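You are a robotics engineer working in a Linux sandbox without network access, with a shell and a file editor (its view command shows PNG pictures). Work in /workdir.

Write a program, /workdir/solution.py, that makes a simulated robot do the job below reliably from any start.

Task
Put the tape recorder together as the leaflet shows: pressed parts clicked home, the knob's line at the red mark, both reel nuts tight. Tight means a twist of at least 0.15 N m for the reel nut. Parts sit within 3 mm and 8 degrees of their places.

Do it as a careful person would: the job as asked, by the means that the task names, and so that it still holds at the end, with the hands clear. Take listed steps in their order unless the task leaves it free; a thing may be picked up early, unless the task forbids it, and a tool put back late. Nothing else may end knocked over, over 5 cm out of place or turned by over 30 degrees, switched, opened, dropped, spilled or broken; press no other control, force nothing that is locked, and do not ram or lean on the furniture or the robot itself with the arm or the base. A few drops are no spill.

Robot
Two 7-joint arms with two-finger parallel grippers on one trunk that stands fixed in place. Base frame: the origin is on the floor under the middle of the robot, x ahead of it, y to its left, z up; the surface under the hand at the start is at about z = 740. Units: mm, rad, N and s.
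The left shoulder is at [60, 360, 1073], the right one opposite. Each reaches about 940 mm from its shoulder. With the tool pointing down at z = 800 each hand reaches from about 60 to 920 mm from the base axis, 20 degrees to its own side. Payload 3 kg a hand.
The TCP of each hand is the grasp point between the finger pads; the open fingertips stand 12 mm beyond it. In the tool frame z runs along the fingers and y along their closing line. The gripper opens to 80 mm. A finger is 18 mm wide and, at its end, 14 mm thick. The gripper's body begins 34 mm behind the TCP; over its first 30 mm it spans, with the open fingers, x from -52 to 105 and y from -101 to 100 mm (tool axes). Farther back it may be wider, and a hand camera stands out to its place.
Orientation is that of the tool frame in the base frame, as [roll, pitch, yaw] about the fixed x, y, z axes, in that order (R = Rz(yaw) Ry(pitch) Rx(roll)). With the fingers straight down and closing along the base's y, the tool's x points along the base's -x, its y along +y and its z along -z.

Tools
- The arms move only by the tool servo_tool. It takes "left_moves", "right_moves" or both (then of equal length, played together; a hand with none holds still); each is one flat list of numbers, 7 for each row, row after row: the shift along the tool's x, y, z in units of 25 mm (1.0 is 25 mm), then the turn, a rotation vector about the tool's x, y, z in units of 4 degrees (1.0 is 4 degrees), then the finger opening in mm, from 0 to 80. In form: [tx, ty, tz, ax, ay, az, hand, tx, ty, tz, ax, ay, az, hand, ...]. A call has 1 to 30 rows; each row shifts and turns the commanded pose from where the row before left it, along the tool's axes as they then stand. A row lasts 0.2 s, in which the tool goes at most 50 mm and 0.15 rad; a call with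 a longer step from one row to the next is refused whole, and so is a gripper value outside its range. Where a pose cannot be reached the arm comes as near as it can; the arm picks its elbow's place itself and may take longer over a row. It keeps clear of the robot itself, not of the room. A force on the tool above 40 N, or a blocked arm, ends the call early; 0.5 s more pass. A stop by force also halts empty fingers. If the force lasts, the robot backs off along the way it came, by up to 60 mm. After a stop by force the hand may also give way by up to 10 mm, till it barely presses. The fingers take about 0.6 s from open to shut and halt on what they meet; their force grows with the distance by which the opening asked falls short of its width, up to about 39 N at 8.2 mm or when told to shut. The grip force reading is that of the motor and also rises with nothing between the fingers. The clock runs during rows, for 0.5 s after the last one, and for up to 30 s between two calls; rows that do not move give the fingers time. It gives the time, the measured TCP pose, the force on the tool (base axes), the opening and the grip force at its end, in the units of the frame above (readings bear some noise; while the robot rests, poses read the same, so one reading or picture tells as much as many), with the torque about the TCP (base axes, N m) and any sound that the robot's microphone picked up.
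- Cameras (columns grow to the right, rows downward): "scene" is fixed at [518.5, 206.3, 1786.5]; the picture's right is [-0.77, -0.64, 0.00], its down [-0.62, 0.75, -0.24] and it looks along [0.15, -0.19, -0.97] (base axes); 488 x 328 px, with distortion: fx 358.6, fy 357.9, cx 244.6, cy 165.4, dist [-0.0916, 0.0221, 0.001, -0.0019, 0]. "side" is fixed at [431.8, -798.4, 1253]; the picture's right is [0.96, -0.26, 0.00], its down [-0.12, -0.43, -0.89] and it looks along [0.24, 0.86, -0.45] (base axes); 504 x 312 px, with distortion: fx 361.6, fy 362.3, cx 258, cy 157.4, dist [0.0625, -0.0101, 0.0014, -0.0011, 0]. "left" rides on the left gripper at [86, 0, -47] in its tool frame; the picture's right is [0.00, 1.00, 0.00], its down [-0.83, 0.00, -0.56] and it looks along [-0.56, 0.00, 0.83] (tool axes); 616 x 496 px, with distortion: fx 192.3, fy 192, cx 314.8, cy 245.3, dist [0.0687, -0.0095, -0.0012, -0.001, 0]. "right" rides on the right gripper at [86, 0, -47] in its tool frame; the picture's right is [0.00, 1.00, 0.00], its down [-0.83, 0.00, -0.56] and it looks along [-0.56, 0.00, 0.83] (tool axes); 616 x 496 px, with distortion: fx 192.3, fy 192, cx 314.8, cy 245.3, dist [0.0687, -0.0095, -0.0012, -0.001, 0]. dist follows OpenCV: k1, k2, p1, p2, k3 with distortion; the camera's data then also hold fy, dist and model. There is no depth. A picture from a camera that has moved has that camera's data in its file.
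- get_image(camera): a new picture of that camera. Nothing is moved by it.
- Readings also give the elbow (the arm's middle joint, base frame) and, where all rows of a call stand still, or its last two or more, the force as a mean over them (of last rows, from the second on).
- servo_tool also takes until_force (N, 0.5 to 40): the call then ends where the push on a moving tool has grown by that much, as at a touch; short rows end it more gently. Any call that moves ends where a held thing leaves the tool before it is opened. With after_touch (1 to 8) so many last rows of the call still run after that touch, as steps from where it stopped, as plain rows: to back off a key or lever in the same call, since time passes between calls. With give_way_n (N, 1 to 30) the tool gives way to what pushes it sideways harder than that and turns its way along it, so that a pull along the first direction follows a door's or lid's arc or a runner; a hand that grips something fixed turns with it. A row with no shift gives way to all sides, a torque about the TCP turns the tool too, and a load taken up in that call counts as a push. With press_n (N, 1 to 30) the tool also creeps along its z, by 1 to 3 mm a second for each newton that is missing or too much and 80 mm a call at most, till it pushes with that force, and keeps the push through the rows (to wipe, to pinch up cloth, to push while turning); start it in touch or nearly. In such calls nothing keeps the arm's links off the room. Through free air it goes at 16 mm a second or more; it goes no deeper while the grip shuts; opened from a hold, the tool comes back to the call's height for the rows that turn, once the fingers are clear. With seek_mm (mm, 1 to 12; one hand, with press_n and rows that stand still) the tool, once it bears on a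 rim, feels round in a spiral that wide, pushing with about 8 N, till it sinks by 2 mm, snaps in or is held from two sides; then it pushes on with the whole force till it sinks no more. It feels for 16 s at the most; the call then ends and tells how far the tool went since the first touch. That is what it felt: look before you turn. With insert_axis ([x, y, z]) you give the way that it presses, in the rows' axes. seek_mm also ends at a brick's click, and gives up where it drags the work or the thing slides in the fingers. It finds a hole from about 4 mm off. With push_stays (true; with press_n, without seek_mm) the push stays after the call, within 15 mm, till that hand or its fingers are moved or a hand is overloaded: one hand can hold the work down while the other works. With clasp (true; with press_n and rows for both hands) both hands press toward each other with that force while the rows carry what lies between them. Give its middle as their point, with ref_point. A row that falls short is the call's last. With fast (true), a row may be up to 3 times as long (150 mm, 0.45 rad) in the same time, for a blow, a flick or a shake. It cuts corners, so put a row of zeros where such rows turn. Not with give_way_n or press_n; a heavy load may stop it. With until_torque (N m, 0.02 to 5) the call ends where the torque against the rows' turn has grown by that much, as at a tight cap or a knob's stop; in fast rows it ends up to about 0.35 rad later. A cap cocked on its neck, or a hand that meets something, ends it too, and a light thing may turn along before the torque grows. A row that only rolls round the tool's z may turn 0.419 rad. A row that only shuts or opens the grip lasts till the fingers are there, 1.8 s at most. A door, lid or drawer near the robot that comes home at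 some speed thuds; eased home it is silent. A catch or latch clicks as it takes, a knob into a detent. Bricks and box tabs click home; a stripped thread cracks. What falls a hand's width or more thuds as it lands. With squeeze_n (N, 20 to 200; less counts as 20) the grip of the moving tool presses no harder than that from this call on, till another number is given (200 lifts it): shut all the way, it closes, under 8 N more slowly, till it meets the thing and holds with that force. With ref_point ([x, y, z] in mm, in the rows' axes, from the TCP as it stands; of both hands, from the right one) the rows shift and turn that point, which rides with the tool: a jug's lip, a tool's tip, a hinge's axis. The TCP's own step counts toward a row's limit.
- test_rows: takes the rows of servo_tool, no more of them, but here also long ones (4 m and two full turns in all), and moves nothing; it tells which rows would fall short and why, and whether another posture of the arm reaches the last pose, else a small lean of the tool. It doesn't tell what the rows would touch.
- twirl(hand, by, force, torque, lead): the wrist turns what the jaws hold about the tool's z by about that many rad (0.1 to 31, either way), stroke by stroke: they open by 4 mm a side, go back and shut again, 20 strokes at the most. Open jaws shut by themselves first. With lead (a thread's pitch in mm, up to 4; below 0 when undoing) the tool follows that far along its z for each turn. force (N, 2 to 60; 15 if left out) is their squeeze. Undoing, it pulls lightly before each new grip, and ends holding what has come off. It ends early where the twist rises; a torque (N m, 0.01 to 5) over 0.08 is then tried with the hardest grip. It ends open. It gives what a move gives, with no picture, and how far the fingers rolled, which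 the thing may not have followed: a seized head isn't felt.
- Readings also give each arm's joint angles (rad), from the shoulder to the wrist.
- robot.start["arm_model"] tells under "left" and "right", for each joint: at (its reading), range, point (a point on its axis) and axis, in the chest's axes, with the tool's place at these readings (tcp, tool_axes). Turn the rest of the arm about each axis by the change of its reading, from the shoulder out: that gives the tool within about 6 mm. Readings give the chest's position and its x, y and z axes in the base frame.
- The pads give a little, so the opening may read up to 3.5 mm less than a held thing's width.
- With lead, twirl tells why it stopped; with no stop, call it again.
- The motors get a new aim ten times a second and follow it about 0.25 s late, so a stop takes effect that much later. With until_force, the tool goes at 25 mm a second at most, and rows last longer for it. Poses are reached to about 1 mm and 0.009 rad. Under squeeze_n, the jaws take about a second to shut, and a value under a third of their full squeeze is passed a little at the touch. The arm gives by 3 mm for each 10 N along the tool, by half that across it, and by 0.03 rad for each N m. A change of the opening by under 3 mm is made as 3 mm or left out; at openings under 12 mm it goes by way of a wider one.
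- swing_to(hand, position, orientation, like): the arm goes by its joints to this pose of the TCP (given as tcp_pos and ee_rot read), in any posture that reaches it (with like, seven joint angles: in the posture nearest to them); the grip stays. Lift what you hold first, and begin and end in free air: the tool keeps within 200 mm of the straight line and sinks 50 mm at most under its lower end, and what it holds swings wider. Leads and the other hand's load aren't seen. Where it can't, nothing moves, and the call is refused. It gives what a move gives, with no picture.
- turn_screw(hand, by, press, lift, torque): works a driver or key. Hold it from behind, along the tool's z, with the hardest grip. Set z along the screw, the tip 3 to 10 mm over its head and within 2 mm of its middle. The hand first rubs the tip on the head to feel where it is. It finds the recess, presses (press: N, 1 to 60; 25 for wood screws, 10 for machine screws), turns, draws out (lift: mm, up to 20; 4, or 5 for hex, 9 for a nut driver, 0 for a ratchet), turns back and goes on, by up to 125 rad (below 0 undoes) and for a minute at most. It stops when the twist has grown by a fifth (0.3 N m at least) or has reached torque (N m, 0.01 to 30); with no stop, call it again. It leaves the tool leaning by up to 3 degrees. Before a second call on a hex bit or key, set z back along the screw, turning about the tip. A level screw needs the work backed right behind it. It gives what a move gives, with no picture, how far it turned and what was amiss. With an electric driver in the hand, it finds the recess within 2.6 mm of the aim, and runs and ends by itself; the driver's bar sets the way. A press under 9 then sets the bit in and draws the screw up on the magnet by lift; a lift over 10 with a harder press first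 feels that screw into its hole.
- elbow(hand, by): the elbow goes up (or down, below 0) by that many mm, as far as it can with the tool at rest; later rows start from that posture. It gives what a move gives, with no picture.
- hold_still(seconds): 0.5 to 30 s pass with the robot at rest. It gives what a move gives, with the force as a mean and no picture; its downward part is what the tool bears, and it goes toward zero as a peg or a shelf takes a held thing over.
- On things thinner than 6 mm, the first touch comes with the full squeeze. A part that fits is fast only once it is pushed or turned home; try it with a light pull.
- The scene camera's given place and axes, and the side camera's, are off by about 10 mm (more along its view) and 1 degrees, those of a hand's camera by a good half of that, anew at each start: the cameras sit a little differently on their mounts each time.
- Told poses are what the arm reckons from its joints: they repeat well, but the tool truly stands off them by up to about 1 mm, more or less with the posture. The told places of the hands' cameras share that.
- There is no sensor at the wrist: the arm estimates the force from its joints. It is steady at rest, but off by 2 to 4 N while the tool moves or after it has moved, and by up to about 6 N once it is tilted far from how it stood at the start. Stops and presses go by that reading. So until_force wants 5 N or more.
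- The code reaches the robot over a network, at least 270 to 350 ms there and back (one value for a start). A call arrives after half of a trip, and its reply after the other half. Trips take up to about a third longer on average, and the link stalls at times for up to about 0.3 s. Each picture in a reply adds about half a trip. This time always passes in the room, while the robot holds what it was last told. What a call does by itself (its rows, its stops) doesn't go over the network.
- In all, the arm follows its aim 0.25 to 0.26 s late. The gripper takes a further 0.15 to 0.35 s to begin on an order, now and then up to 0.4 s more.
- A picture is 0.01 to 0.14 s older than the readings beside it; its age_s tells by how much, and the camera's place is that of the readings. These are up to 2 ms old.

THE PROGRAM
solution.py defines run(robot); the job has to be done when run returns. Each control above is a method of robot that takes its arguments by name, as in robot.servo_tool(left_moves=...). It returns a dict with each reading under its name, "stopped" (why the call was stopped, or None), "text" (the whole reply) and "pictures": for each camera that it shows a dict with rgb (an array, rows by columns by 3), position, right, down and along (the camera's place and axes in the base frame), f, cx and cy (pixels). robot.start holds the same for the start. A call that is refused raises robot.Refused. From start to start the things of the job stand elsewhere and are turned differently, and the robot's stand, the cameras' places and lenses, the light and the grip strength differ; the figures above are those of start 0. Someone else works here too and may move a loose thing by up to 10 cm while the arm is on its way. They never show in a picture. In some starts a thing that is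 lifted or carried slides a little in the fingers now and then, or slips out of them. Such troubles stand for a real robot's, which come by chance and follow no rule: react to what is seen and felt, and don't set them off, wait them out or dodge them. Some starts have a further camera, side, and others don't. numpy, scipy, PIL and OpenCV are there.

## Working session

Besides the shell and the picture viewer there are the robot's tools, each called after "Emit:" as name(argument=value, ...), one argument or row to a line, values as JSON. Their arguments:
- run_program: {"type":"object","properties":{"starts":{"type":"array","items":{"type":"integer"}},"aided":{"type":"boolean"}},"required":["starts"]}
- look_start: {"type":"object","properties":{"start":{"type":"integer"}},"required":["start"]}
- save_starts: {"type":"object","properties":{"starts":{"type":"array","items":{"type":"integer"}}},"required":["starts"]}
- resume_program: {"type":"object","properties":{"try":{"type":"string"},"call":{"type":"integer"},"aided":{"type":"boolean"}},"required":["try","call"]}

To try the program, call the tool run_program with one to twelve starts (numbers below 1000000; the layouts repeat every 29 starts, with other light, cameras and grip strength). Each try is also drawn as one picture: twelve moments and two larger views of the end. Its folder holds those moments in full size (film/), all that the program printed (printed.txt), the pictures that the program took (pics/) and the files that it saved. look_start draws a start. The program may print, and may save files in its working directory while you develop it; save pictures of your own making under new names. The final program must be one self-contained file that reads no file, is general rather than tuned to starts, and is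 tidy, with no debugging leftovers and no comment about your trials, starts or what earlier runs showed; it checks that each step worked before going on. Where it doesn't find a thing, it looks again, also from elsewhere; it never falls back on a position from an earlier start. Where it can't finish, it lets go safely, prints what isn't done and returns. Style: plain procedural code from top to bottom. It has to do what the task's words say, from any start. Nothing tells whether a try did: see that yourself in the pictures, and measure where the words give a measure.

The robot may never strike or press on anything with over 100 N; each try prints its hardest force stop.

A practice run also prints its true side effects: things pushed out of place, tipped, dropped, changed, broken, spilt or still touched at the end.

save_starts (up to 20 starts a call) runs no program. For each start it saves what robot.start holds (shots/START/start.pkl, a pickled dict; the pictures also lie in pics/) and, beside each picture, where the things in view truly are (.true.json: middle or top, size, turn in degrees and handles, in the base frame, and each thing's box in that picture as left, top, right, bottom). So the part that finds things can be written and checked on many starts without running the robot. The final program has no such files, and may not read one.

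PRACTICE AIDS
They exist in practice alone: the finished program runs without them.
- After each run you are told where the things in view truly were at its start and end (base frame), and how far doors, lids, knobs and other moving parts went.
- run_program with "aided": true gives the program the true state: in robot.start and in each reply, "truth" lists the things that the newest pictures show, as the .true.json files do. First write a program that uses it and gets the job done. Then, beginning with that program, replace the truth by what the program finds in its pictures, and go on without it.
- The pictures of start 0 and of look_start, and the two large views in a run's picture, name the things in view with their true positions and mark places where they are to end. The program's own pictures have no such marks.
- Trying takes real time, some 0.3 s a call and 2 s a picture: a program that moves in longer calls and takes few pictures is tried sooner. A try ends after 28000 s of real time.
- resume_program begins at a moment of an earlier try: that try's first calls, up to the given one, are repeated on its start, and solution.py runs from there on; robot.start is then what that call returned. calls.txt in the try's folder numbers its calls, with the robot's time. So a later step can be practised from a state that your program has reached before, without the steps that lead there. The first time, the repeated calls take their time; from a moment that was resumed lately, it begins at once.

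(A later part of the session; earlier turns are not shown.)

```bash
cd /workdir && cat src/c_parts.py
```

```text
# ---------------------------------------------------------------- the parts

# Hues as (log red/green, log green/blue) under white light.
HUES = (('wood', 0.18, 0.30), ('plain', 0.04, 0.02), ('brass', 0.26, 0.85), ('orange', 0.60, 0.75), ('orange', 0.60, 0.40),
        ('red', 1.05, 0.08), ('red', 0.55, 0.02), ('green', -0.46, 0.33), ('blue', -0.50, -0.56),
        ('other', -0.8, -0.1), ('other', 0.4, -0.7), ('other', 0.2, 1.45))

# Mixes of red, green and blue that fall off at a part's outline and that shadows on the table hardly change.
CONTRAST = dict(green=(-1, 1.2, 0), orange=(1, -0.7, -0.7), black=(-0.6, -0.3, 0), brass=(0.3, 0.4, -1.2),
                plain=(-0.6, 0, 0.6), red=(0.85, -1, 0), blue=(-0.7, 0, 1))

KINDS = {  # number, hue, length, width, height
    'full reel': (1, 'red', 126, 126, 11.5),
    'empty reel': (1, 'blue', 126, 126, 11.5),
    'reel platter': (2, 'black', 54, 54, 10),
    'head cover': (1, 'orange', 55, 29, 24),
    'head block': (1, 'green', 47, 12, 19),  # its top; the heads stand out 10 mm in front of that
    'pinch roller': (1, 'black', 28, 28, 14),
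    'speed knob': (1, 'black', 22, 22, 16),
    'reel nut': (2, 'plain', 26, 26, 16),
    'guide roller': (2, 'brass', 18, 18, 14),
    'roller cap': (3, 'plain', 14, 14, 11.5),
}
GLOSSY = ('head block', 'reel nut')  # their sides mirror the table, so only the top is looked for
NUT_FACE = 22.4
BLOCK_BASE = 21
HOLLOW = ('head block', 'head cover', 'speed knob', 'reel nut', 'roller cap')  # the others are alike above and below
BOXES = ('head block', 'head cover')
REELS = ('full reel', 'empty reel')
PERIOD = {'head block': 360, 'speed knob': 360, 'head cover': 180, 'full reel': 120, 'empty reel': 120}  # the others look alike all round


def hue_mask(view, hue):
    if 'hues' not in view:
        log = np.log(cv2.GaussianBlur(view['rgb'], (0, 0), 0.6) / S['white'][view['camera']])
        a, b = log[..., 0] - log[..., 1], log[..., 1] - log[..., 2]
        view['hues'] = np.argmin([(a - ha) ** 2 + (b - hb) ** 2 for _, ha, hb in HUES], 0).astype(np.uint8)
        view['dark'] = -log[..., 1]
        warmth = a + b - 0.08 * view['dark']  # shadows are lit by the wooden table
        view['cream'] = np.clip(np.minimum((warmth - 0.03) / 0.05, (0.32 - warmth) / 0.1), 0, 1)
    return view[hue] if hue in ('dark', 'cream') else np.float32([name == hue for name, _, _ in HUES])[view['hues']]


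def hue_on(kind, floor):
    """A cap is paler than the table, but only a little warmer than the deck's plate."""
    return 'cream' if kind == 'roller cap' and floor > TABLE_Z else KINDS[kind][1]


def behind_deck(view, points):
    place = camera_pose(view)[0]
    hidden = np.zeros(points.shape[:-1], bool)
    for z in (DECK_Z - 40, DECK_Z - 20, DECK_Z - 1):
        share = (z - points[..., 2:]) / (place[2] - points[..., 2:])
        through = points[..., :2] + share * (place[:2] - points[..., :2])
        hidden |= (share[..., 0] > 0) & (np.abs(to_deck(S['deck'], through)) < CASE).all(-1)
    return hidden


def survey_maps(views, cells, heights, hues):
    """Per cell and hue, how surely an upright piece of that hue spans the given heights there; nearer views count more."""
    maps = {name: np.zeros(cells.shape[:-1], np.float32) for name in (*hues, 'weight')}
    for view in views:
        points = [at_height(cells, z) for z in heights]
        pixels = [project(view, p) for p in points]
        weight = in_sight(view, points[0]) * in_sight(view, points[-1]) * ~behind_deck(view, points[0])
        weight = weight * (250 / np.linalg.norm(points[0] - view['told'], axis=-1)) ** 4
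        for hue in hues:
            maps[hue] += weight * np.min([sample(hue_mask(view, hue), p) for p in pixels], 0)
        maps['weight'] += weight
    return {name: m if name == 'weight' else m / (maps['weight'] + 1e-6) for name, m in maps.items()}


def mean_over(image, mask):
    return cv2.filter2D(image, -1, (mask / mask.sum()).astype(np.float32))


def match_kind(kind, views, cells, floor):
    """Score (0 to 1) and heading of an upright part of this kind at each cell."""
    _, _, length, width, height = KINDS[kind]
    hue, step = hue_on(kind, floor), cells[1, 0, 0] - cells[0, 0, 0]
    length = NUT_FACE if kind == 'reel nut' else length
    heights = [floor + height] if kind in ('roller cap', *GLOSSY, *REELS) else [floor + 1, floor + height]
    maps = survey_maps(views, cells, heights, {hue, 'dark', 'wood', 'plain', 'brass'})
    span = step * np.ceil((length * 0.6 + 10) / step)
    local = grid((-span, -span), (span, span), step)
    radius, sector = np.linalg.norm(local, axis=-1), bearing(local.T).T // 45 % 8
    best, headings = np.zeros(cells.shape[:2], np.float32), np.zeros(cells.shape[:2])
    for angle in np.arange(0, 180, 7.5) if kind in BOXES else [0]:
        out = np.max(np.abs(turned(local, -angle)) - [length / 2, width / 2], -1) if kind in BOXES else radius - length / 2
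        inside, border = out < -1.5, (out > 1.5) & (out < 7)
        if kind in REELS:
            inside &= (radius > 55) | (radius < 20)
        if kind == 'pinch roller':
            inside &= radius > 7.5
        darker = mean_over(maps['dark'], inside) - np.sort([mean_over(maps['dark'], border & (sector == k)) for k in range(8)], 0)[5]
        if hue == 'black':
            hub = np.minimum(3 * mean_over(maps['brass'], radius < 6.5), 1)
            score = np.clip(darker / 0.7, 0, 1) * np.minimum(0.3 + 2 * mean_over(maps['plain'], inside), 1)
            score *= 0.4 + 0.6 * (hub if kind == 'pinch roller' else 1 - hub)
        elif hue == 'plain' and floor > TABLE_Z:  # on the grey plate only the round edge shows
            edges = [mean_over(maps['dark'], (sector == k) & (out < -0.5) & (out > -4))
                     - mean_over(maps['dark'], (sector == k) & (out > 0.5) & (out < 4)) for k in range(8)]
            score = 0.75 * np.tanh(np.sort(np.abs(edges), 0)[1] / 0.1) * mean_over(maps[hue], inside)
            score *= np.abs(deck_gap(S['deck'], cells)) > length / 2 + 8
        else:
            score = mean_over(maps[hue], inside) * (1 - mean_over(maps[hue], border)) ** 2
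            score *= darker < 0.3 if hue == 'plain' else 1.2 if kind in BOXES else 1
        if kind == 'head block':
            score *= np.minimum(0.4 + 4 * mean_over(maps['plain'], border & (np.abs(turned(local, -angle)[..., 0]) < 20)), 1)
        score *= (0.5 + 0.5 * mean_over(maps['wood'], border)) * (maps['weight'] > 0.01)
        headings[score > best] = angle
        best = np.maximum(best, score)
    return best, headings


def leaned(points, kind, lean):
    """Points of an upright part after it has tipped about its own x axis; at +90 its top points to -y."""
    _, _, _, width, height = KINDS[kind]
    width = BLOCK_BASE if kind == 'head block' else width
    turn = Rotation.from_euler('x', lean, degrees=True)
    return turn.apply(points - np.array([0, 0, height / 2])) + [0, 0, (width if lean % 180 else height) / 2]


def hull_points(kind, lean):
    """Corner points of a part that stands at the origin; an upright block's heads are on its -y side."""
    _, _, length, width, height = KINDS[kind]
    if kind in BOXES:
        rim = grid((-1, -1), (1, 1), 2).reshape(-1, 2) * [length / 2, (BLOCK_BASE if kind == 'head block' and lean else width) / 2]
    else:
        rim = heading(np.arange(0, 360, 10)).T * length / 2
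    if kind == 'reel nut' and not lean:
        return np.concatenate([at_height(rim * NUT_FACE / length, height), at_height(rim * 0.95, height - 3.4)])
    points = leaned(np.concatenate([at_height(rim, z) for z in (0, height)]), kind, lean)
    return points[points[:, 2] > 10] if kind in GLOSSY and (kind in BOXES or lean == 180) else points


def placed(points, pose, floor):
    return at_height(pose[:2] + turned(points[:, :2], pose[2]), floor + points[:, 2])


def pixels_per_mm(view, point):
    place, axes = camera_pose(view)
    return view['K'][0, 0] / max((point - place) @ axes[2], 50)


def outline_edges(view, points, pose, floor, hue, reach):
    """Along a part's outline in a view: its own points, the nearest edges' pixels, their normals per mm and their strengths."""
    pixels = project(view, placed(points, pose, floor))
    if in_sight(view, placed(points, pose, floor)).mean() < 0.3 or pixels.min() < -200:
        return None
    corners = cv2.convexHull(pixels.astype(np.float32), returnPoints=False)[:, 0]
    corners = np.r_[corners, corners[0]]
    run = np.r_[0, np.cumsum(np.linalg.norm(np.diff(pixels[corners], axis=0), axis=1))]
    along = np.linspace(0, run[-1], 72, endpoint=False)
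    own = np.stack([np.interp(along, run, points[corners, i]) for i in range(3)], 1)
    world = placed(own, pose, floor)
    here = project(view, world)
    normal = (np.roll(here, -1, 0) - np.roll(here, 1, 0))[:, ::-1] * [1, -1]
    normal /= np.linalg.norm(normal, axis=1)[:, None] * np.sign(((here - here.mean(0)) * normal).sum())
    zoom = np.clip(0.8 * pixels_per_mm(view, world.mean(0)), 1, 2)
    steps = np.arange(-reach - 2, reach + 2.1, 0.25)
    across = here[:, None] + zoom * steps[:, None] * normal[:, None]
    rgb = sample(view['rgb'], across) / S['white'][view['camera']]
    if hue is None:
        change = np.log(rgb[:, :-8] / rgb[:, 8:])
        fall = 0.6 * np.hypot(change[..., 1], 2 * (change[..., 2] - change[..., 0]))
    elif hue == 'cream':
        profile = 0.25 * sample(hue_mask(view, hue), across)
        fall = profile[:, :-8] - profile[:, 8:]
    else:
        profile = rgb @ CONTRAST[hue] / (rgb[..., 1] if hue == 'plain' else np.percentile(rgb[:, -1, 1], 70))
        fall = profile[:, :-8] - profile[:, 8:]
    peak = (fall * np.exp(-(steps[4:-4] / (1.5 * reach)) ** 2))[:, 4:-4].argmax(1) + 4
    before, top, after = (fall[np.arange(len(peak)), peak + k] for k in (-3, 0, 3))
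    offset = steps[peak + 4] + np.clip(0.375 * (before - after) / np.minimum(before - 2 * top + after, -1e-6), -1, 1)
    strength = np.clip(top / 0.06 - 0.3, 0, 1) * (top > before) * (top > after)
    seen = in_sight(view, world) & ~behind_deck(view, world + [0, 0, 2])
    edges = own, here + zoom * offset[:, None] * normal, normal / zoom, strength
    return [e[seen] for e in edges] if seen.sum() > 20 else None


def fit_outline(kind, views, pose, floor, reaches=(5, 3, 2), lean=0, face=None):
    """Moves a pose till the part's outline lies on the edges in the views; also gives the share of the outline that does."""
    points, hue = (hull_points(kind, lean), hue_on(kind, floor)) if face is None else (face, None)
    views = sorted(views, key=lambda v: np.linalg.norm(v['told'] - [*pose[:2], floor]))
    for reach in reaches:
        edges = [(v, *e) for v in views if (e := outline_edges(v, points, pose, floor, hue, reach))][:4]
        if not edges:
            return pose.copy(), 0.0
        views, strength = [e[0] for e in edges], np.concatenate([e[4] for e in edges])

        def misses(x):
            # x[3] is the width by which blur seems to swell or shrink the outline
            return np.concatenate([((project(v, placed(own, x, floor)) - at) * normal).sum(1) + x[3] for v, own, at, normal, _ in edges])

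        start = np.r_[pose, 0]
        stiffness = [0.05, 0.05, 0.02 if kind in BOXES or lean % 180 else 10, 1.5]
        x = least_squares(lambda x: np.r_[misses(x) * strength, (x - start) * stiffness], start, loss='cauchy', f_scale=reach / 4).x
        pose = x[:3]
    return pose, float(np.mean(strength * (np.abs(misses(x * [1, 1, 1, 0.5])) < 1.2)))


def spoke_heading(kind, views, centre, floor):
    cells = centre + np.arange(40, 50)[:, None, None] * heading(np.arange(360)).T
    maps = survey_maps(views, cells, [floor + 1, floor + KINDS[kind][4]], {KINDS[kind][1]})
    values, seen = maps[KINDS[kind][1]].mean(0), (maps['weight'] > 0.01).all(0)
    folded = (values * seen).reshape(3, 120).sum(0) / np.maximum(seen.reshape(3, 120).sum(0), 1)
    return np.degrees(np.angle(folded @ np.exp(3j * np.radians(np.arange(120))))) / 3


def line_heading(views, centre, floor):
    """The heading of the pale line on the knob's top: the bar that matches it best, wherever it may start."""
    z = floor + KINDS['speed knob'][4]
    views = [v for v in views if in_sight(v, at_height(centre, z))]
    view = min(views, key=lambda v: np.linalg.norm(v['told'] - at_height(centre, z)))

    def contrast(angles, shifts):
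        bar = grid((2, -2.2), (8.5, 2.2), 0.55)[:, [0, 4, 8]]
        spots = np.array([[centre + turned(bar + [0, shift], angle) for shift in shifts] for angle in angles])
        shade = sample(hue_mask(view, 'dark'), project(view, at_height(spots, z)))
        return (np.exp(-shade) @ [-0.5, 1, -0.5]).mean(-1)

    rough = np.arange(0, 360, 5)[contrast(np.arange(0, 360, 5), [0]).argmax()]
    angles, shifts = rough + np.arange(-20, 20.1, 0.5), np.arange(-1.5, 1.6, 0.1)
    scores = contrast(angles, shifts)
    return angles[(scores / scores.max() - (shifts / 10) ** 2).max(1).argmax()]


def read_heading(kind, views, pose, floor):
    """The heading of a reel's spoke, of the knob's line, or of the block's length with its heads on the right."""
    if kind in REELS:
        return spoke_heading(kind, views, pose[:2], floor)
    if kind == 'speed knob':
        return line_heading(views, pose[:2], floor)
    if kind == 'head block':
        spots = pose[:2] + turned(grid((-20, -10), (20, 10), 2)[:, [0, -1]], pose[2])
        maps = survey_maps(views, spots, [floor + KINDS[kind][4] - 3], {'plain', 'dark'})
        chrome = maps['plain'].mean(0) + 3 * maps['dark'].std(0)
        return pose[2] + (180 if chrome[1] > chrome[0] else 0)
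    return pose[2]


def is_taken(kind, xy, others, floor):
    """Whether a part of this kind at these places would stand inside one of the others."""
    return np.any([np.linalg.norm(xy - other['pose'][:2], axis=-1) < (KINDS[kind][3] + KINDS[other['kind']][3]) / 2 - 4
                   for other in others if other['floor'] + KINDS[other['kind']][4] > floor + 1], 0)


def likely_places(kind, views, low, high, others, floor, number):
    """Where a part of this kind shows best within a rectangle and clear of the others, as (score, rough pose)."""
    _, _, length, width, _ = KINDS[kind]
    cells = grid(np.asarray(low) - length / 2 - 8, np.asarray(high) + length / 2 + 8, 2.0)
    score, headings = match_kind(kind, views, cells, floor)
    score *= ((cells >= low) & (cells <= high)).all(-1) & ((deck_gap(S['deck'], cells) < 0) == (floor >= DECK_Z))
    score *= ~is_taken(kind, cells, others, floor)
    places = []
    while len(places) < number and score.max() > 0.1:
        at = np.unravel_index(score.argmax(), score.shape)
        places.append((float(score[at]), np.r_[cells[at], headings[at]]))
        score[np.linalg.norm(cells - cells[at], axis=-1) < max(width, 0.6 * length) * 0.9] = 0
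    return places


def fit_upright(kind, views, pose, floor):
    pose, support = fit_outline(kind, views, np.r_[pose[:2], read_heading(kind, views, pose, floor)], floor)
    return np.r_[pose[:2], read_heading(kind, views, pose, floor)], support


def find_kind(kind, views, low, high, others, number=1):
    """The likeliest upright parts of a kind on the table, best first, as (score, pose)."""
    found = []
    for score, rough in likely_places(kind, views, low, high, others, TABLE_Z, number + 2):
        pose, support = fit_upright(kind, views, rough, TABLE_Z)
        found.append((np.sqrt(score * support), pose))
    return sorted(found, key=lambda f: -f[0])[:number]


def underside_shows(kind, views, pose, floor, lean):
    """Whether the views show the dark hollow or holes of a part's underside where this stance would have them."""
    ring = heading(np.arange(0, 360, 20)).T
    if kind == 'head cover':
        rim = grid((-20, -13.5), (20, 13.5), 4.5)[:, [0, -1]].reshape(-1, 2)
        hole = rim * 0.7
    elif kind == 'head block':
        hole, rim = (np.concatenate([r * ring + [x, 0] for x in (-16, 16)]) for r in (1.2, 5))
    else:
        hole, rim = (share * KINDS[kind][2] * ring for share in (0.11, 0.36))
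    shades = [[sample(hue_mask(view, 'dark'), project(view, placed(leaned(at_height(xy, 0), kind, lean), pose, floor)))
               for xy in (hole, rim)] for view in views]
    depths = [np.percentile(inner - outer, 70) for inner, outer in shades]
    note('underside', kind, lean, np.round(depths, 2))
    return np.mean(depths) > 0.17


def read_ribs(views, centre, floor):
    """How clearly (0 to 1) the views show the ribs of a nut that lies on its side, and the heading across them."""
    cells, moment = at_height(grid(centre - 4, centre + 4, 0.5), floor + 24.5), 0
    for view in views:
        along_x, along_y = np.gradient(sample(hue_mask(view, 'dark'), project(view, cells)), 0.5)
        moment += np.mean((along_x + 1j * along_y) ** 2) / len(views)
    return min(np.sqrt(abs(moment)) / 0.15, 1), np.degrees(np.angle(moment)) / 2


def patch_pose(hue, views, near, floor):
    """The middle and the heading of the largest patch of a hue round a place, or that place if there is none."""
    cells = grid(near[:2] - 60, near[:2] + 60, 1.5)
    patch = ndimage.binary_closing(survey_maps(views, cells, [floor + 19], {hue})[hue] > 0.7, iterations=3)
    labels = ndimage.label(ndimage.binary_opening(patch, iterations=2))[0]
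    if not labels.any():
        return near
    middle, size, angle = cv2.minAreaRect(cells[labels == np.bincount(labels[labels > 0]).argmax()].astype(np.float32))
    return np.r_[middle, angle + (90 if size[1] > size[0] else 0)]


def read_stances(kind, views, rough, floor):
    """The ways in which a part that may have fallen could stand, as (support, pose, lean); 90 stands for either side."""
    _, _, length, _, height = KINDS[kind]
    hue = hue_on(kind, floor)
    score, rough = (likely_places(kind, views, rough[:2] - 12, rough[:2] + 12, [], floor, 1) + [(0, rough)])[0]
    if kind in BOXES:
        rough = patch_pose(hue, views, rough, floor)
    unsure = length > 3 * height or kind == 'reel nut' and floor > TABLE_Z  # shadows and reflections mislead the rough place
    starts = [rough + [*shift, 0] for shift in (grid((-1, -1), (1, 1), 1).reshape(-1, 2) * length / 7 if unsure else [(0, 0)])]
    if hue == 'plain':
        faces = [at_height(heading(np.arange(0, 360, 10)).T * width / 2, height) for width in (min(NUT_FACE, length), length)]
        fits = [[fit_outline(kind, views, start, floor, (4, 2, 2) if unsure else (6, 4, 2), face=face) for start in starts] for face in faces]
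    else:
        fits = [fit_upright(kind, views, start, floor) for start in starts], [fit_outline(kind, views, rough, floor, lean=180)]
    upright, inverted = (max(group, key=lambda fit: fit[1]) for group in fits)
    stances = [(upright[1], upright[0], 0)]
    if kind in HOLLOW:
        hollow = inverted[1] > 0.6 and underside_shows(kind, views, inverted[0], floor, 180)
        stances.append((inverted[1] + (0.2 if hollow else -0.2), inverted[0], 180))
    if kind == 'reel nut':
        ribs, angle = read_ribs(views, rough[:2], floor)
        stances.append((ribs * score, np.r_[fit_outline(kind, views, np.r_[rough[:2], angle], floor, lean=90)[0][:2], angle], 90))
    elif length < 3 * height:
        fits = [fit_outline(kind, views, np.r_[rough[:2], angle], floor, (7, 4, 2), 90)
                for angle in ([rough[2]] if kind in BOXES else range(0, 180, 30))]
        stances += [(support, pose, 90) for pose, support in fits]
    note('stances', kind, [(round(s, 2), l) for s, _, l in stances])
    return stances
```

```bash
cd /workdir && sed -n 244,322p runs/029_start157/log.txt | cut -c1-260
```

```text
455 mount speed knob right [ 574. -190. -119.] yaw 11 130 15
   . 459.3  r p[573.2, -190.7, 781.9] F[1.0, 0.9, 0.7] w32.5
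459 confirm speed knob 0.96 [0.6 0.1] -1.5 TRUTH err [-0.   0.4] -1.5 tilt 0 z 748.0
   . 460.8  r p[575.1, -188.9, 779.6] F[1.1, -0.8, -0.6] w32.5
   . 463.1 {'until_force': 10} r p[575.5, -189.0, 755.1] F[1.8, 0.6, 0.1] w32.5
   . 464.1  r p[574.6, -189.9, 755.2] F[1.3, 1.9, -0.4] w32.5
   . 465.2  r p[574.7, -189.8, 755.2] F[1.2, 2.1, -0.3] w32.5
   . 466.2 {'until_force': 10} r p[574.5, -189.7, 753.9] F[2.3, 0.5, 0.2] w32.5
   . 467.6  r p[574.4, -189.8, 753.9] F[2.3, 0.5, 0.5] w20.8
468 took speed knob miss [-0.6 -0.2  0.2] w 20.8
   . 473.9  r p[626.6, 97.9, 853.1] F[0.7, -0.2, 0.7] w20.5
474 deck check [(25, 1), (36, 1)]
474 in hand speed knob TRUTH err [-0.4  0.9] -5.1 tilt 0 z 846.0 expected z 847.2
   . 475.5  r p[626.9, 97.5, 853.5] F[-1.1, 1.0, 0.4] w20.5
   . 476.9 {'until_force': 12} r p[627.4, 96.9, 841.3] F[0.4, -0.3, 0.1] w20.5
   . 478.0  r p[627.0, 97.7, 841.6] F[-0.1, -0.3, 0.1] w20.5
478 aimed speed knob [ 0.1 -0.  -0.3]
   . 481.1 {'until_force': 6} r p[627.6, 97.6, 830.7] F[1.4, -0.3, 1.3] w20.5 stopped in row 11 (right hand): the force on the tool changed by as much as was asked; the commanded pose now lies on the row's line, as far along as the tool got
481 touch speed knob 3.3 [1.4, -0.3, 1.3]
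   . 482.9 {'press_n': 8} r p[627.2, 97.7, 830.5] F[1.6, -0.8, 8.8] w20.5
   . 484.8 {'press_n': 14} r p[627.4, 97.7, 830.4] F[0.6, -2.4, 12.7] w20.5
   . 486.6 {'press_n': 20} r p[627.4, 97.5, 829.4] F[-2.3, -3.7, 19.6] w20.5 heard: snap
487 pressed speed knob 2.0 True
   . 487.8  r p[627.4, 97.5, 829.4] F[-1.2, -1.1, 6.4] w20.5
   . 488.8  r p[627.4, 97.5, 829.4] F[0.8, 0.5, 0.4] w20.5
   . 490.1  r p[627.5, 97.4, 829.3] F[1.3, 0.1, -0.4] w32.5
   . 491.6  r p[626.4, 96.9, 865.5] F[1.7, -0.1, -1.4] w32.5
492 confirm speed knob 1.0 [-0.4 -0.2] 5.8 TRUTH err [-0.9  0.1] 1.0 tilt 0 z 822.0
492 true up speed knob 5.9 TRUTH err [-0.9  0.1] 1.0 tilt 0 z 822.0
   . 495.7  r p[626.9, 97.7, 855.4] F[1.2, 0.1, 0.6] w32.5
   . 496.8  r p[626.7, 97.8, 853.0] F[2.1, 0.1, 0.9] w32.5
   . 499.1 {'until_force': 10} r p[626.7, 97.6, 829.0] F[0.8, 1.3, -0.1] w32.5
   . 500.1  r p[627.4, 96.7, 828.9] F[1.2, 0.6, -0.1] w32.5
   . 501.1  r p[626.9, 97.5, 829.0] F[1.4, -0.5, 1.7] w32.5
   . 502.1 {'until_force': 10} r p[626.9, 97.7, 826.6] F[1.6, 0.9, 2.7] w32.5
   . 503.6  r p[627.4, 97.6, 826.8] F[2.8, 0.7, 1.6] w21.1
504 took speed knob miss [ 0.3  0.5 -0.4] w 21.1
   . 504.8  r p[627.4, 97.7, 826.8] F[5.7, 2.9, 0.0] w21.1
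   . 506.1  r p[627.3, 97.8, 826.8] F[2.4, 1.1, 0.9] w33.2
   . 507.5  r p[627.0, 97.1, 863.4] F[3.2, 1.0, -0.9] w33.2
508 confirm speed knob 0.97 [0.3 0.7] 5.4 TRUTH err [-0.6  0.8] 0.5 tilt 0 z 822.0
508 true up speed knob 5.4 TRUTH err [-0.6  0.8] 0.5 tilt 0 z 822.0
   . 510.4  r p[626.9, 97.9, 855.4] F[0.6, 1.1, 1.2] w33.2
   . 511.6  r p[626.7, 97.7, 853.5] F[2.8, 0.1, -0.1] w33.2
   . 513.8 {'until_force': 10} r p[627.3, 97.8, 828.5] F[1.2, 0.5, 0.3] w33.2
   . 514.9 {'until_force': 10} r p[627.1, 97.9, 827.4] F[0.9, 0.3, 0.4] w33.2
   . 516.4  r p[627.3, 97.9, 827.5] F[1.6, 0.1, 0.3] w20.8
516 took speed knob miss [-0.1  0.1  0.3] w 20.8
   . 517.6  r p[627.4, 98.0, 827.5] F[2.4, 0.9, -1.6] w21.1
   . 519.1  r p[627.4, 98.0, 827.5] F[1.7, 0.4, -1.8] w33.2
   . 520.5  r p[627.5, 97.7, 863.4] F[1.6, 1.4, 0.0] w33.2
520 confirm speed knob 0.96 [-0.2  0.1] 3.9 TRUTH err [-0.8  0.9] -1.0 tilt 0 z 822.0
520 true up speed knob 3.9 TRUTH err [-0.8  0.9] -1.0 tilt 0 z 822.0
   . 523.5  r p[626.6, 97.8, 855.1] F[1.1, -0.4, 0.0] w33.2
   . 524.5  r p[626.9, 97.5, 853.1] F[1.6, 0.7, 0.6] w33.2
   . 526.8 {'until_force': 10} r p[626.6, 98.0, 828.8] F[2.1, 0.4, -0.7] w33.2
   . 527.9  r p[626.6, 97.9, 828.6] F[2.1, 0.5, -0.6] w33.2
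   . 528.9  r p[628.1, 97.7, 828.5] F[2.0, -0.1, 0.5] w33.2
   . 529.9 {'until_force': 10} r p[628.2, 97.6, 827.4] F[1.4, 0.6, 0.7] w33.2
   . 531.4  r p[627.3, 97.4, 827.6] F[-1.6, -1.5, 1.0] w21.1
531 took speed knob miss [ 0.1 -0.5  0.4] w 21.1
   . 532.6  r p[627.3, 97.6, 827.6] F[2.2, -0.9, -0.6] w21.1
   . 533.8  r p[627.0, 97.8, 827.5] F[1.7, 1.8, -0.4] w33.2
   . 535.3  r p[626.9, 97.9, 863.6] F[3.1, 1.8, 0.1] w33.2
535 confirm speed knob 0.97 [0.  0.1] 6.4 TRUTH err [-0.8  1. ] 1.5 tilt 0 z 822.0
535 true up speed knob 6.4 TRUTH err [-0.8  1. ] 1.5 tilt 0 z 822.0
   . 538.1  r p[626.8, 98.3, 855.4] F[1.6, 0.6, -1.0] w33.2
   . 539.2  r p[627.0, 98.3, 853.2] F[2.1, 1.1, -0.1] w33.2
   . 541.5 {'until_force': 10} r p[626.8, 98.2, 828.0] F[1.0, 1.6, -0.3] w33.2
   . 542.5  r p[627.6, 97.4, 828.2] F[0.3, 1.0, -1.1] w33.2
   . 543.5  r p[626.9, 98.3, 828.3] F[0.6, 0.8, 0.1] w33.2
   . 544.6 {'until_force': 10} r p[626.8, 98.4, 827.2] F[0.2, 0.0, 0.2] w33.2
   . 546.0  r p[627.2, 98.4, 827.4] F[0.2, 1.2, -0.2] w20.8
546 took speed knob miss [-0.   0.4  0.2] w 20.8
   . 547.5  r p[627.3, 98.6, 827.4] F[1.5, 0.4, 0.1] w21.1
   . 548.7  r p[627.3, 98.7, 827.5] F[0.2, 0.9, -0.4] w33.2
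   . 550.1  r p[627.5, 97.6, 863.7] F[1.7, 1.4, -1.3] w33.2
550 SITE FAILED speed knob the speed knob could not be turned to its mark
550 STOPPED the speed knob could not be turned to its mark n run
```

```bash
cd /workdir && grep -h 'true up speed knob' runs/02[5-9]*/log.txt /dev/null | head -5; for r in runs/02[3-9]*; do [ -f $r/log.txt ] && echo "$r $(grep 'true up speed knob' $r/log.txt | awk '{printf "%s(%s) ", $6, $(NF-4)}')"; done | head -90
```

```text
592 true up speed knob -1.3 TRUTH err [ 0.4 -0.2] -3.0 tilt 0 z 822.0
750 true up speed knob 1.3 TRUTH err [-0.5  0.1] 0.5 tilt 0 z 822.0
952 true up speed knob -3.6 TRUTH err [-0.4 -0.6] -1.0 tilt 0 z 822.0
966 true up speed knob -2.1 TRUTH err [-0.6  0.5] 0.5 tilt 0 z 822.0
498 true up speed knob 1.7 TRUTH err [0.6 0.6] 0.0 tilt 0 z 822.0
runs/023_start0 
runs/023_start10 
runs/023_start7 
runs/023_start8 -2.2(-2.0) 
runs/024_start0 3.8(2.0) 1.8(0.0) 
runs/024_start4 1.7(1.0) 
runs/024_start6 -0.0(0.5) 
runs/024_start7 -0.8(-1.0) 
runs/025_start38 
runs/025_start40 -1.3(-3.0) 
runs/025_start41 1.3(0.5) 
runs/025_start42 -3.6(-1.0) -2.1(0.5) 
runs/025_start43 1.7(0.0) 
runs/025_start45 -2.9(0.0) 
runs/025_start47 -3.0(-1.0) 
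runs/025_start49 -0.0(-1.0) 
runs/025_start52 -0.4(-0.5) 
runs/025_start54 
runs/025_start55 0.2(-1.0) 
runs/025_start57 1.5(1.0) 
runs/026_start38 0.3(0.5) 
runs/026_start42 0.1(0.5) 
runs/026_start54 0.1(-3.0) 
runs/026_start63 -0.2(-0.5) 
runs/026_start66 -1.5(-0.5) 
runs/026_start68 
runs/026_start70 -0.6(0.5) 
runs/026_start72 0.3(1.0) 
runs/026_start76 -2.3(-1.0) 
runs/026_start78 2.1(1.0) 
runs/026_start81 -0.3(0.0) 
runs/026_start84 1.4(1.0) 
runs/027_start107 1.6(-0.5) 
runs/027_start59 -0.4(0.5) 
runs/027_start61 -1.0(0.0) 
runs/027_start65 -0.4(0.5) 
runs/027_start68 0.8(0.0) 
runs/027_start72 1.7(2.0) 
runs/027_start76 -0.6(-1.5) 
runs/027_start79 -0.5(-0.5) 
runs/027_start84 2.9(0.5) 
runs/027_start85 -2.5(-2.0) 
runs/027_start92 -1.6(-0.5) 
runs/027_start95 0.0(1.0) 
runs/029_start146 -0.4(4.5) 
runs/029_start148 0.4(-1.0) 
runs/029_start150 0.3(-1.0) 
runs/029_start152 -2.6(-3.0) 
runs/029_start153 1.9(0.5) 
runs/029_start157 5.9(1.0) 5.4(0.5) 3.9(-1.0) 6.4(1.5) 
runs/029_start161 -1.5(1.0) 
runs/029_start165 1.0(1.0) 
runs/029_start168 0.1(-1.0) 
runs/029_start170 1.8(1.0) 
runs/029_start171 0.6(0.5) 
runs/029_start173 4.4(1.5) 3.9(1.0) 2.9(0.0) 
```

```bash
cd /workdir && cat src/d_move.py
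```

```text
# ---------------------------------------------------------------- the arms
# A hand's attitude is a yaw (0: camera towards the robot) and a pitch about the closing line (above 0: camera lower).

SHOULDER = {hand: np.array([60.0, 360.0 * SIDE[hand], 1073.0]) for hand in HANDS}
TRAVEL_Z = 885.0
INNER_REACH = 485.0  # nearer to the shoulder the upper arm stands upright, and the arm may pass into its mirrored posture


def tool_axes(yaw, pitch):
    return Rotation.from_euler('ZY', [yaw, -pitch], degrees=True).as_matrix() * [-1, 1, -1]


def middle_yaw(hand, xy):
    """The yaw at which the wrist is in the middle of its range."""
    return bearing(np.asarray(xy)[:2] - SHOULDER[hand][:2]) - 45 * SIDE[hand]


def spare_reach(hand, place, axes):
    along = axes[:, 2]
    wrist = place - 207 * along - SHOULDER[hand]
    return 712 - np.hypot(np.linalg.norm(np.cross(wrist, along)) - 88, wrist @ along)


def tcp(hand):
    return tool_pose(hand, S['now'])[0]


def grip_width(hand):
    return S['now'][hand + '_grip_width']


def correct_aim(hand, share):
    """Rows add to the commanded pose, which can't be read: the pose reckoned for it is drawn towards the measured one."""
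    aim, (place, axes) = S['aim'][hand], tool_pose(hand, S['now'])
    turn = Rotation.from_matrix(aim['axes'].T @ axes).as_rotvec()
    if np.linalg.norm(place - aim['place']) > 1.5 or np.linalg.norm(turn) > 0.015:
        share = 1.0
    aim['place'] = aim['place'] + share * (place - aim['place'])
    aim['axes'] = aim['axes'] @ Rotation.from_rotvec(share * turn).as_matrix()
    if share == 1:
        aim['yaw'] = wrap(bearing(axes[:, 1]) - 90, middle_yaw(hand, place))
        aim['pitch'] = np.degrees(np.arcsin(-axes[2, 0]))


def begin(robot):
    S.update(robot=robot, now=robot.start, aim={}, mount={}, white={}, decks={}, parts=[], held=None)
    for hand in HANDS:
        place, axes = tool_pose(hand, robot.start)
        S['aim'][hand] = dict(place=place, axes=axes, grip=80.0)
        S['mount'][hand] = np.zeros(6)
        correct_aim(hand, 1)


def rows_to(hand, place, yaw=None, pitch=None, grip=None, step=45.0, count=1):
    """Rows from the hand's aim to a new one."""
    old = S['aim'][hand]
    new = dict(place=np.array(place, float), yaw=old['yaw'] if yaw is None else yaw,
               pitch=old['pitch'] if pitch is None else pitch, grip=old['grip'] if grip is None else float(grip))
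    turn = np.hypot(new['yaw'] - old['yaw'], new['pitch'] - old['pitch'])
    turn += np.degrees(Rotation.from_matrix(old['axes'].T @ tool_axes(old['yaw'], old['pitch'])).magnitude())
    count = max(count, int(np.ceil(max(np.linalg.norm(new['place'] - old['place']) / step, turn / 7.5))))
    slant = Rotation.from_matrix(tool_axes(old['yaw'], old['pitch']).T @ old['axes']).as_rotvec()
    rows, last, last_axes = [], old['place'], old['axes']
    for share in np.arange(1, count + 1) / count:
        place, yaw, pitch = (old[key] + share * (new[key] - old[key]) for key in ('place', 'yaw', 'pitch'))
        axes = tool_axes(yaw, pitch) @ Rotation.from_rotvec((1 - share) * slant).as_matrix()
        rows.append([*((place - last) @ last_axes / 25), *(Rotation.from_matrix(last_axes.T @ axes).as_rotvec(degrees=True) / 4), new['grip']])
        last, last_axes = place, axes
    S['aim'][hand] = dict(new, axes=last_axes)
    return rows


def still_rows(hand, count=1):
    return [[0] * 6 + [S['aim'][hand]['grip']]] * count


def play(rows, **options):
    """Plays each hand's rows; tells whether all of them were gone through."""
    count = max(len(r) for r in rows.values())
    rows = {hand: r + still_rows(hand, count - len(r)) for hand, r in rows.items()}
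    for first in range(0, count, 30):
        moves = {hand + '_moves': [float(v) for row in r[first:first + 30] for v in row] for hand, r in rows.items()}
        S['now'] = S['robot'].servo_tool(**moves, **options)
        trace(rows, options)
        if S['now']['stopped'] or 'out of reach' in S['now']['text']:
            if 'left the tool' in S['now']['text']:  # the fingers get time to shut, so that their opening shows it
                S['now'] = S['robot'].servo_tool(**{hand + '_moves': still_rows(hand)[0] * 4 for hand in rows})
            for hand in rows if 'until_force' in options else HANDS:
                correct_aim(hand, 1)
            return False
    return True


def go(hand, place, yaw=None, pitch=None, grip=None, step=45.0, **options):
    return play({hand: rows_to(hand, place, yaw, pitch, grip, step)}, **options)


def within_reach(hand, place, yaw, pitch, spare):
    place = np.array(place, float)
    while np.linalg.norm(place[:2] - SHOULDER[hand][:2]) < INNER_REACH + 0.6 * max(place[2] - TRAVEL_Z, 0):
        place[:2] -= 0.005 * (SHOULDER[hand][:2] - place[:2])
    while spare_reach(hand, place, tool_axes(yaw, pitch)) < spare:
        place[:2] += 0.005 * (SHOULDER[hand][:2] - place[:2])
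    return place


def way_across(hand, place, yaw, pitch, height):
    """The poses from the hand's aim to a new one at some height: straight on, or bent where the arm's reach demands it."""
    aim = S['aim'][hand]
    ends = np.array([[*aim['place'][:2], max(aim['place'][2], height), aim['yaw'], aim['pitch']], [*place[:2], max(place[2], height), yaw, pitch]])
    line = [(pose[:3], *pose[3:]) for pose in np.linspace(*ends, 17)[1:]]
    bent = [(within_reach(hand, *pose, 2), *pose[1:]) for pose in line[:-1]]
    return line[-1:] if all(np.array_equal(a[0], b[0]) for a, b in zip(line, bent)) else bent + line[-1:]


def travel_rows(hand, place, yaw, pitch, grip=None, height=TRAVEL_Z, step=45.0):
    """Up to the given height, across, and down to the place."""
    start, rows = S['aim'][hand]['place'], []
    if start[2] < height - 1:
        rows += rows_to(hand, at_height(start[:2], height), step=step * 0.6) + still_rows(hand)
    for pose in way_across(hand, place, yaw, pitch, height):
        rows += rows_to(hand, *pose, grip, step)
    if place[2] < height - 1:
        rows += still_rows(hand) + rows_to(hand, place, step=step * 0.5)
    return rows + still_rows(hand)


def travel(hand, place, yaw, pitch=0, grip=None, height=TRAVEL_Z, step=45.0):
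    """Moves one hand through free air, after the other one has made room; tells whether it arrived."""
    other = HANDS[hand == 'left']
    if np.linalg.norm(S['aim'][other]['place'] - rest_place(other)) > 30:
        rest(other)
    if is_mirrored(hand) and not S['held']:
        rest(hand)
    arrived = play({hand: travel_rows(hand, place, yaw, pitch, grip, height, step)})
    correct_aim(hand, 0.3)
    return arrived


def travel_both(goals, grip=None):
    """Moves both hands at once, after one that reaches over to the other's side has come back."""
    middle = np.mean([goal[0][1] for goal in goals.values()])
    for hand in HANDS:
        if SIDE[hand] * (S['aim'][hand]['place'][1] - middle) < 50 or is_mirrored(hand):
            rest(hand)
    arrived = play({hand: travel_rows(hand, *goal, grip) for hand, goal in goals.items()})
    for hand in HANDS:
        correct_aim(hand, 0.3)
    return arrived


def rest_place(hand):
    return np.array([610.0, 520.0 * SIDE[hand], 950.0])


def is_mirrored(hand):
    """In its mirrored posture an arm reckons its place differently, and its elbow gets in the other one's way."""
    return abs(S['now'][hand + '_joint angles'][2]) > 1.8


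def unmirror(hand):
    joints = S['now'][hand + '_joint angles']
    try:
        S['now'] = S['robot'].swing_to(hand=hand, position=S['now'][hand + '_tcp_pos'], orientation=S['now'][hand + '_ee_rot'],
                                       like=[wrap(joints[0] + joints[2], 0, 2 * np.pi), 0.25, 0, joints[3], 0, 0.8, joints[6]])
    except S['robot'].Refused as trouble:
        print(f'The {hand} arm keeps its posture:', trouble)
    correct_aim(hand, 1)
    note('unmirror', hand, joints, S['now'][hand + '_joint angles'], S['now']['text'][-200:])


def rest(hand):
    for height in (TRAVEL_Z + 15, TRAVEL_Z + 70):
        if play({hand: travel_rows(hand, rest_place(hand), 0, 0, height=height)}):
            correct_aim(hand, 0.3)
            if is_mirrored(hand):
                unmirror(hand)
            return
    raise RuntimeError(f'the {hand} arm could not be drawn back')


def settle(hand, xy):
    """Takes out most of what friction in the joints leaves between the tool and its place."""
    for _ in range(2):
        miss = xy - tcp(hand)[:2]
        if np.linalg.norm(miss) > 0.4:
            go(hand, S['aim'][hand]['place'] + at_height(0.8 * miss, 0))


def set_grip(hand, opening):
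    S['aim'][hand]['grip'] = float(opening)
    play({hand: still_rows(hand)})
    return grip_width(hand)


def lower(hand, z, force=8, step=4.0):
    """Goes straight down; tells whether it got there without a touch."""
    xy = S['aim'][hand]['place'][:2]
    free = go(hand, at_height(xy, z), step=step, until_force=force)
    S['aim'][hand]['place'][:2] = xy
    return free


def press(hand, force, **options):
    """Pushes straight down with this force till the hand sinks no further; tells whether something clicked."""
    for _ in range(4):
        aside = np.array(S['now'][hand + '_force'][:2])  # the arm strains sideways under a push, which would jam the part
        relief = rows_to(hand, S['aim'][hand]['place'] + at_height(0.15 * aside * (np.linalg.norm(aside) > 5 and not options), 0))
        play({hand: relief + still_rows(hand, 4)}, press_n=force, **options)
        correct_aim(hand, 1)
        if options or 'snap' in S['now']['text'] or S['now'][hand + '_force'][2] > force - 2.5:
            break
    return 'snap' in S['now']['text']


def ease_off(hand):
    """Takes back the push that the arm's give keeps up after pressing."""
    for _ in range(4):
        push = S['now'][hand + '_force'][2]
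        if push < 3.5:
            break
        go(hand, S['aim'][hand]['place'] + [0, 0, 0.45 * push], step=5)
    correct_aim(hand, 1)


def look(hand):
    return make_view(hand, S['robot'].get_image(camera=hand)['pictures'][hand], S['now'])
```

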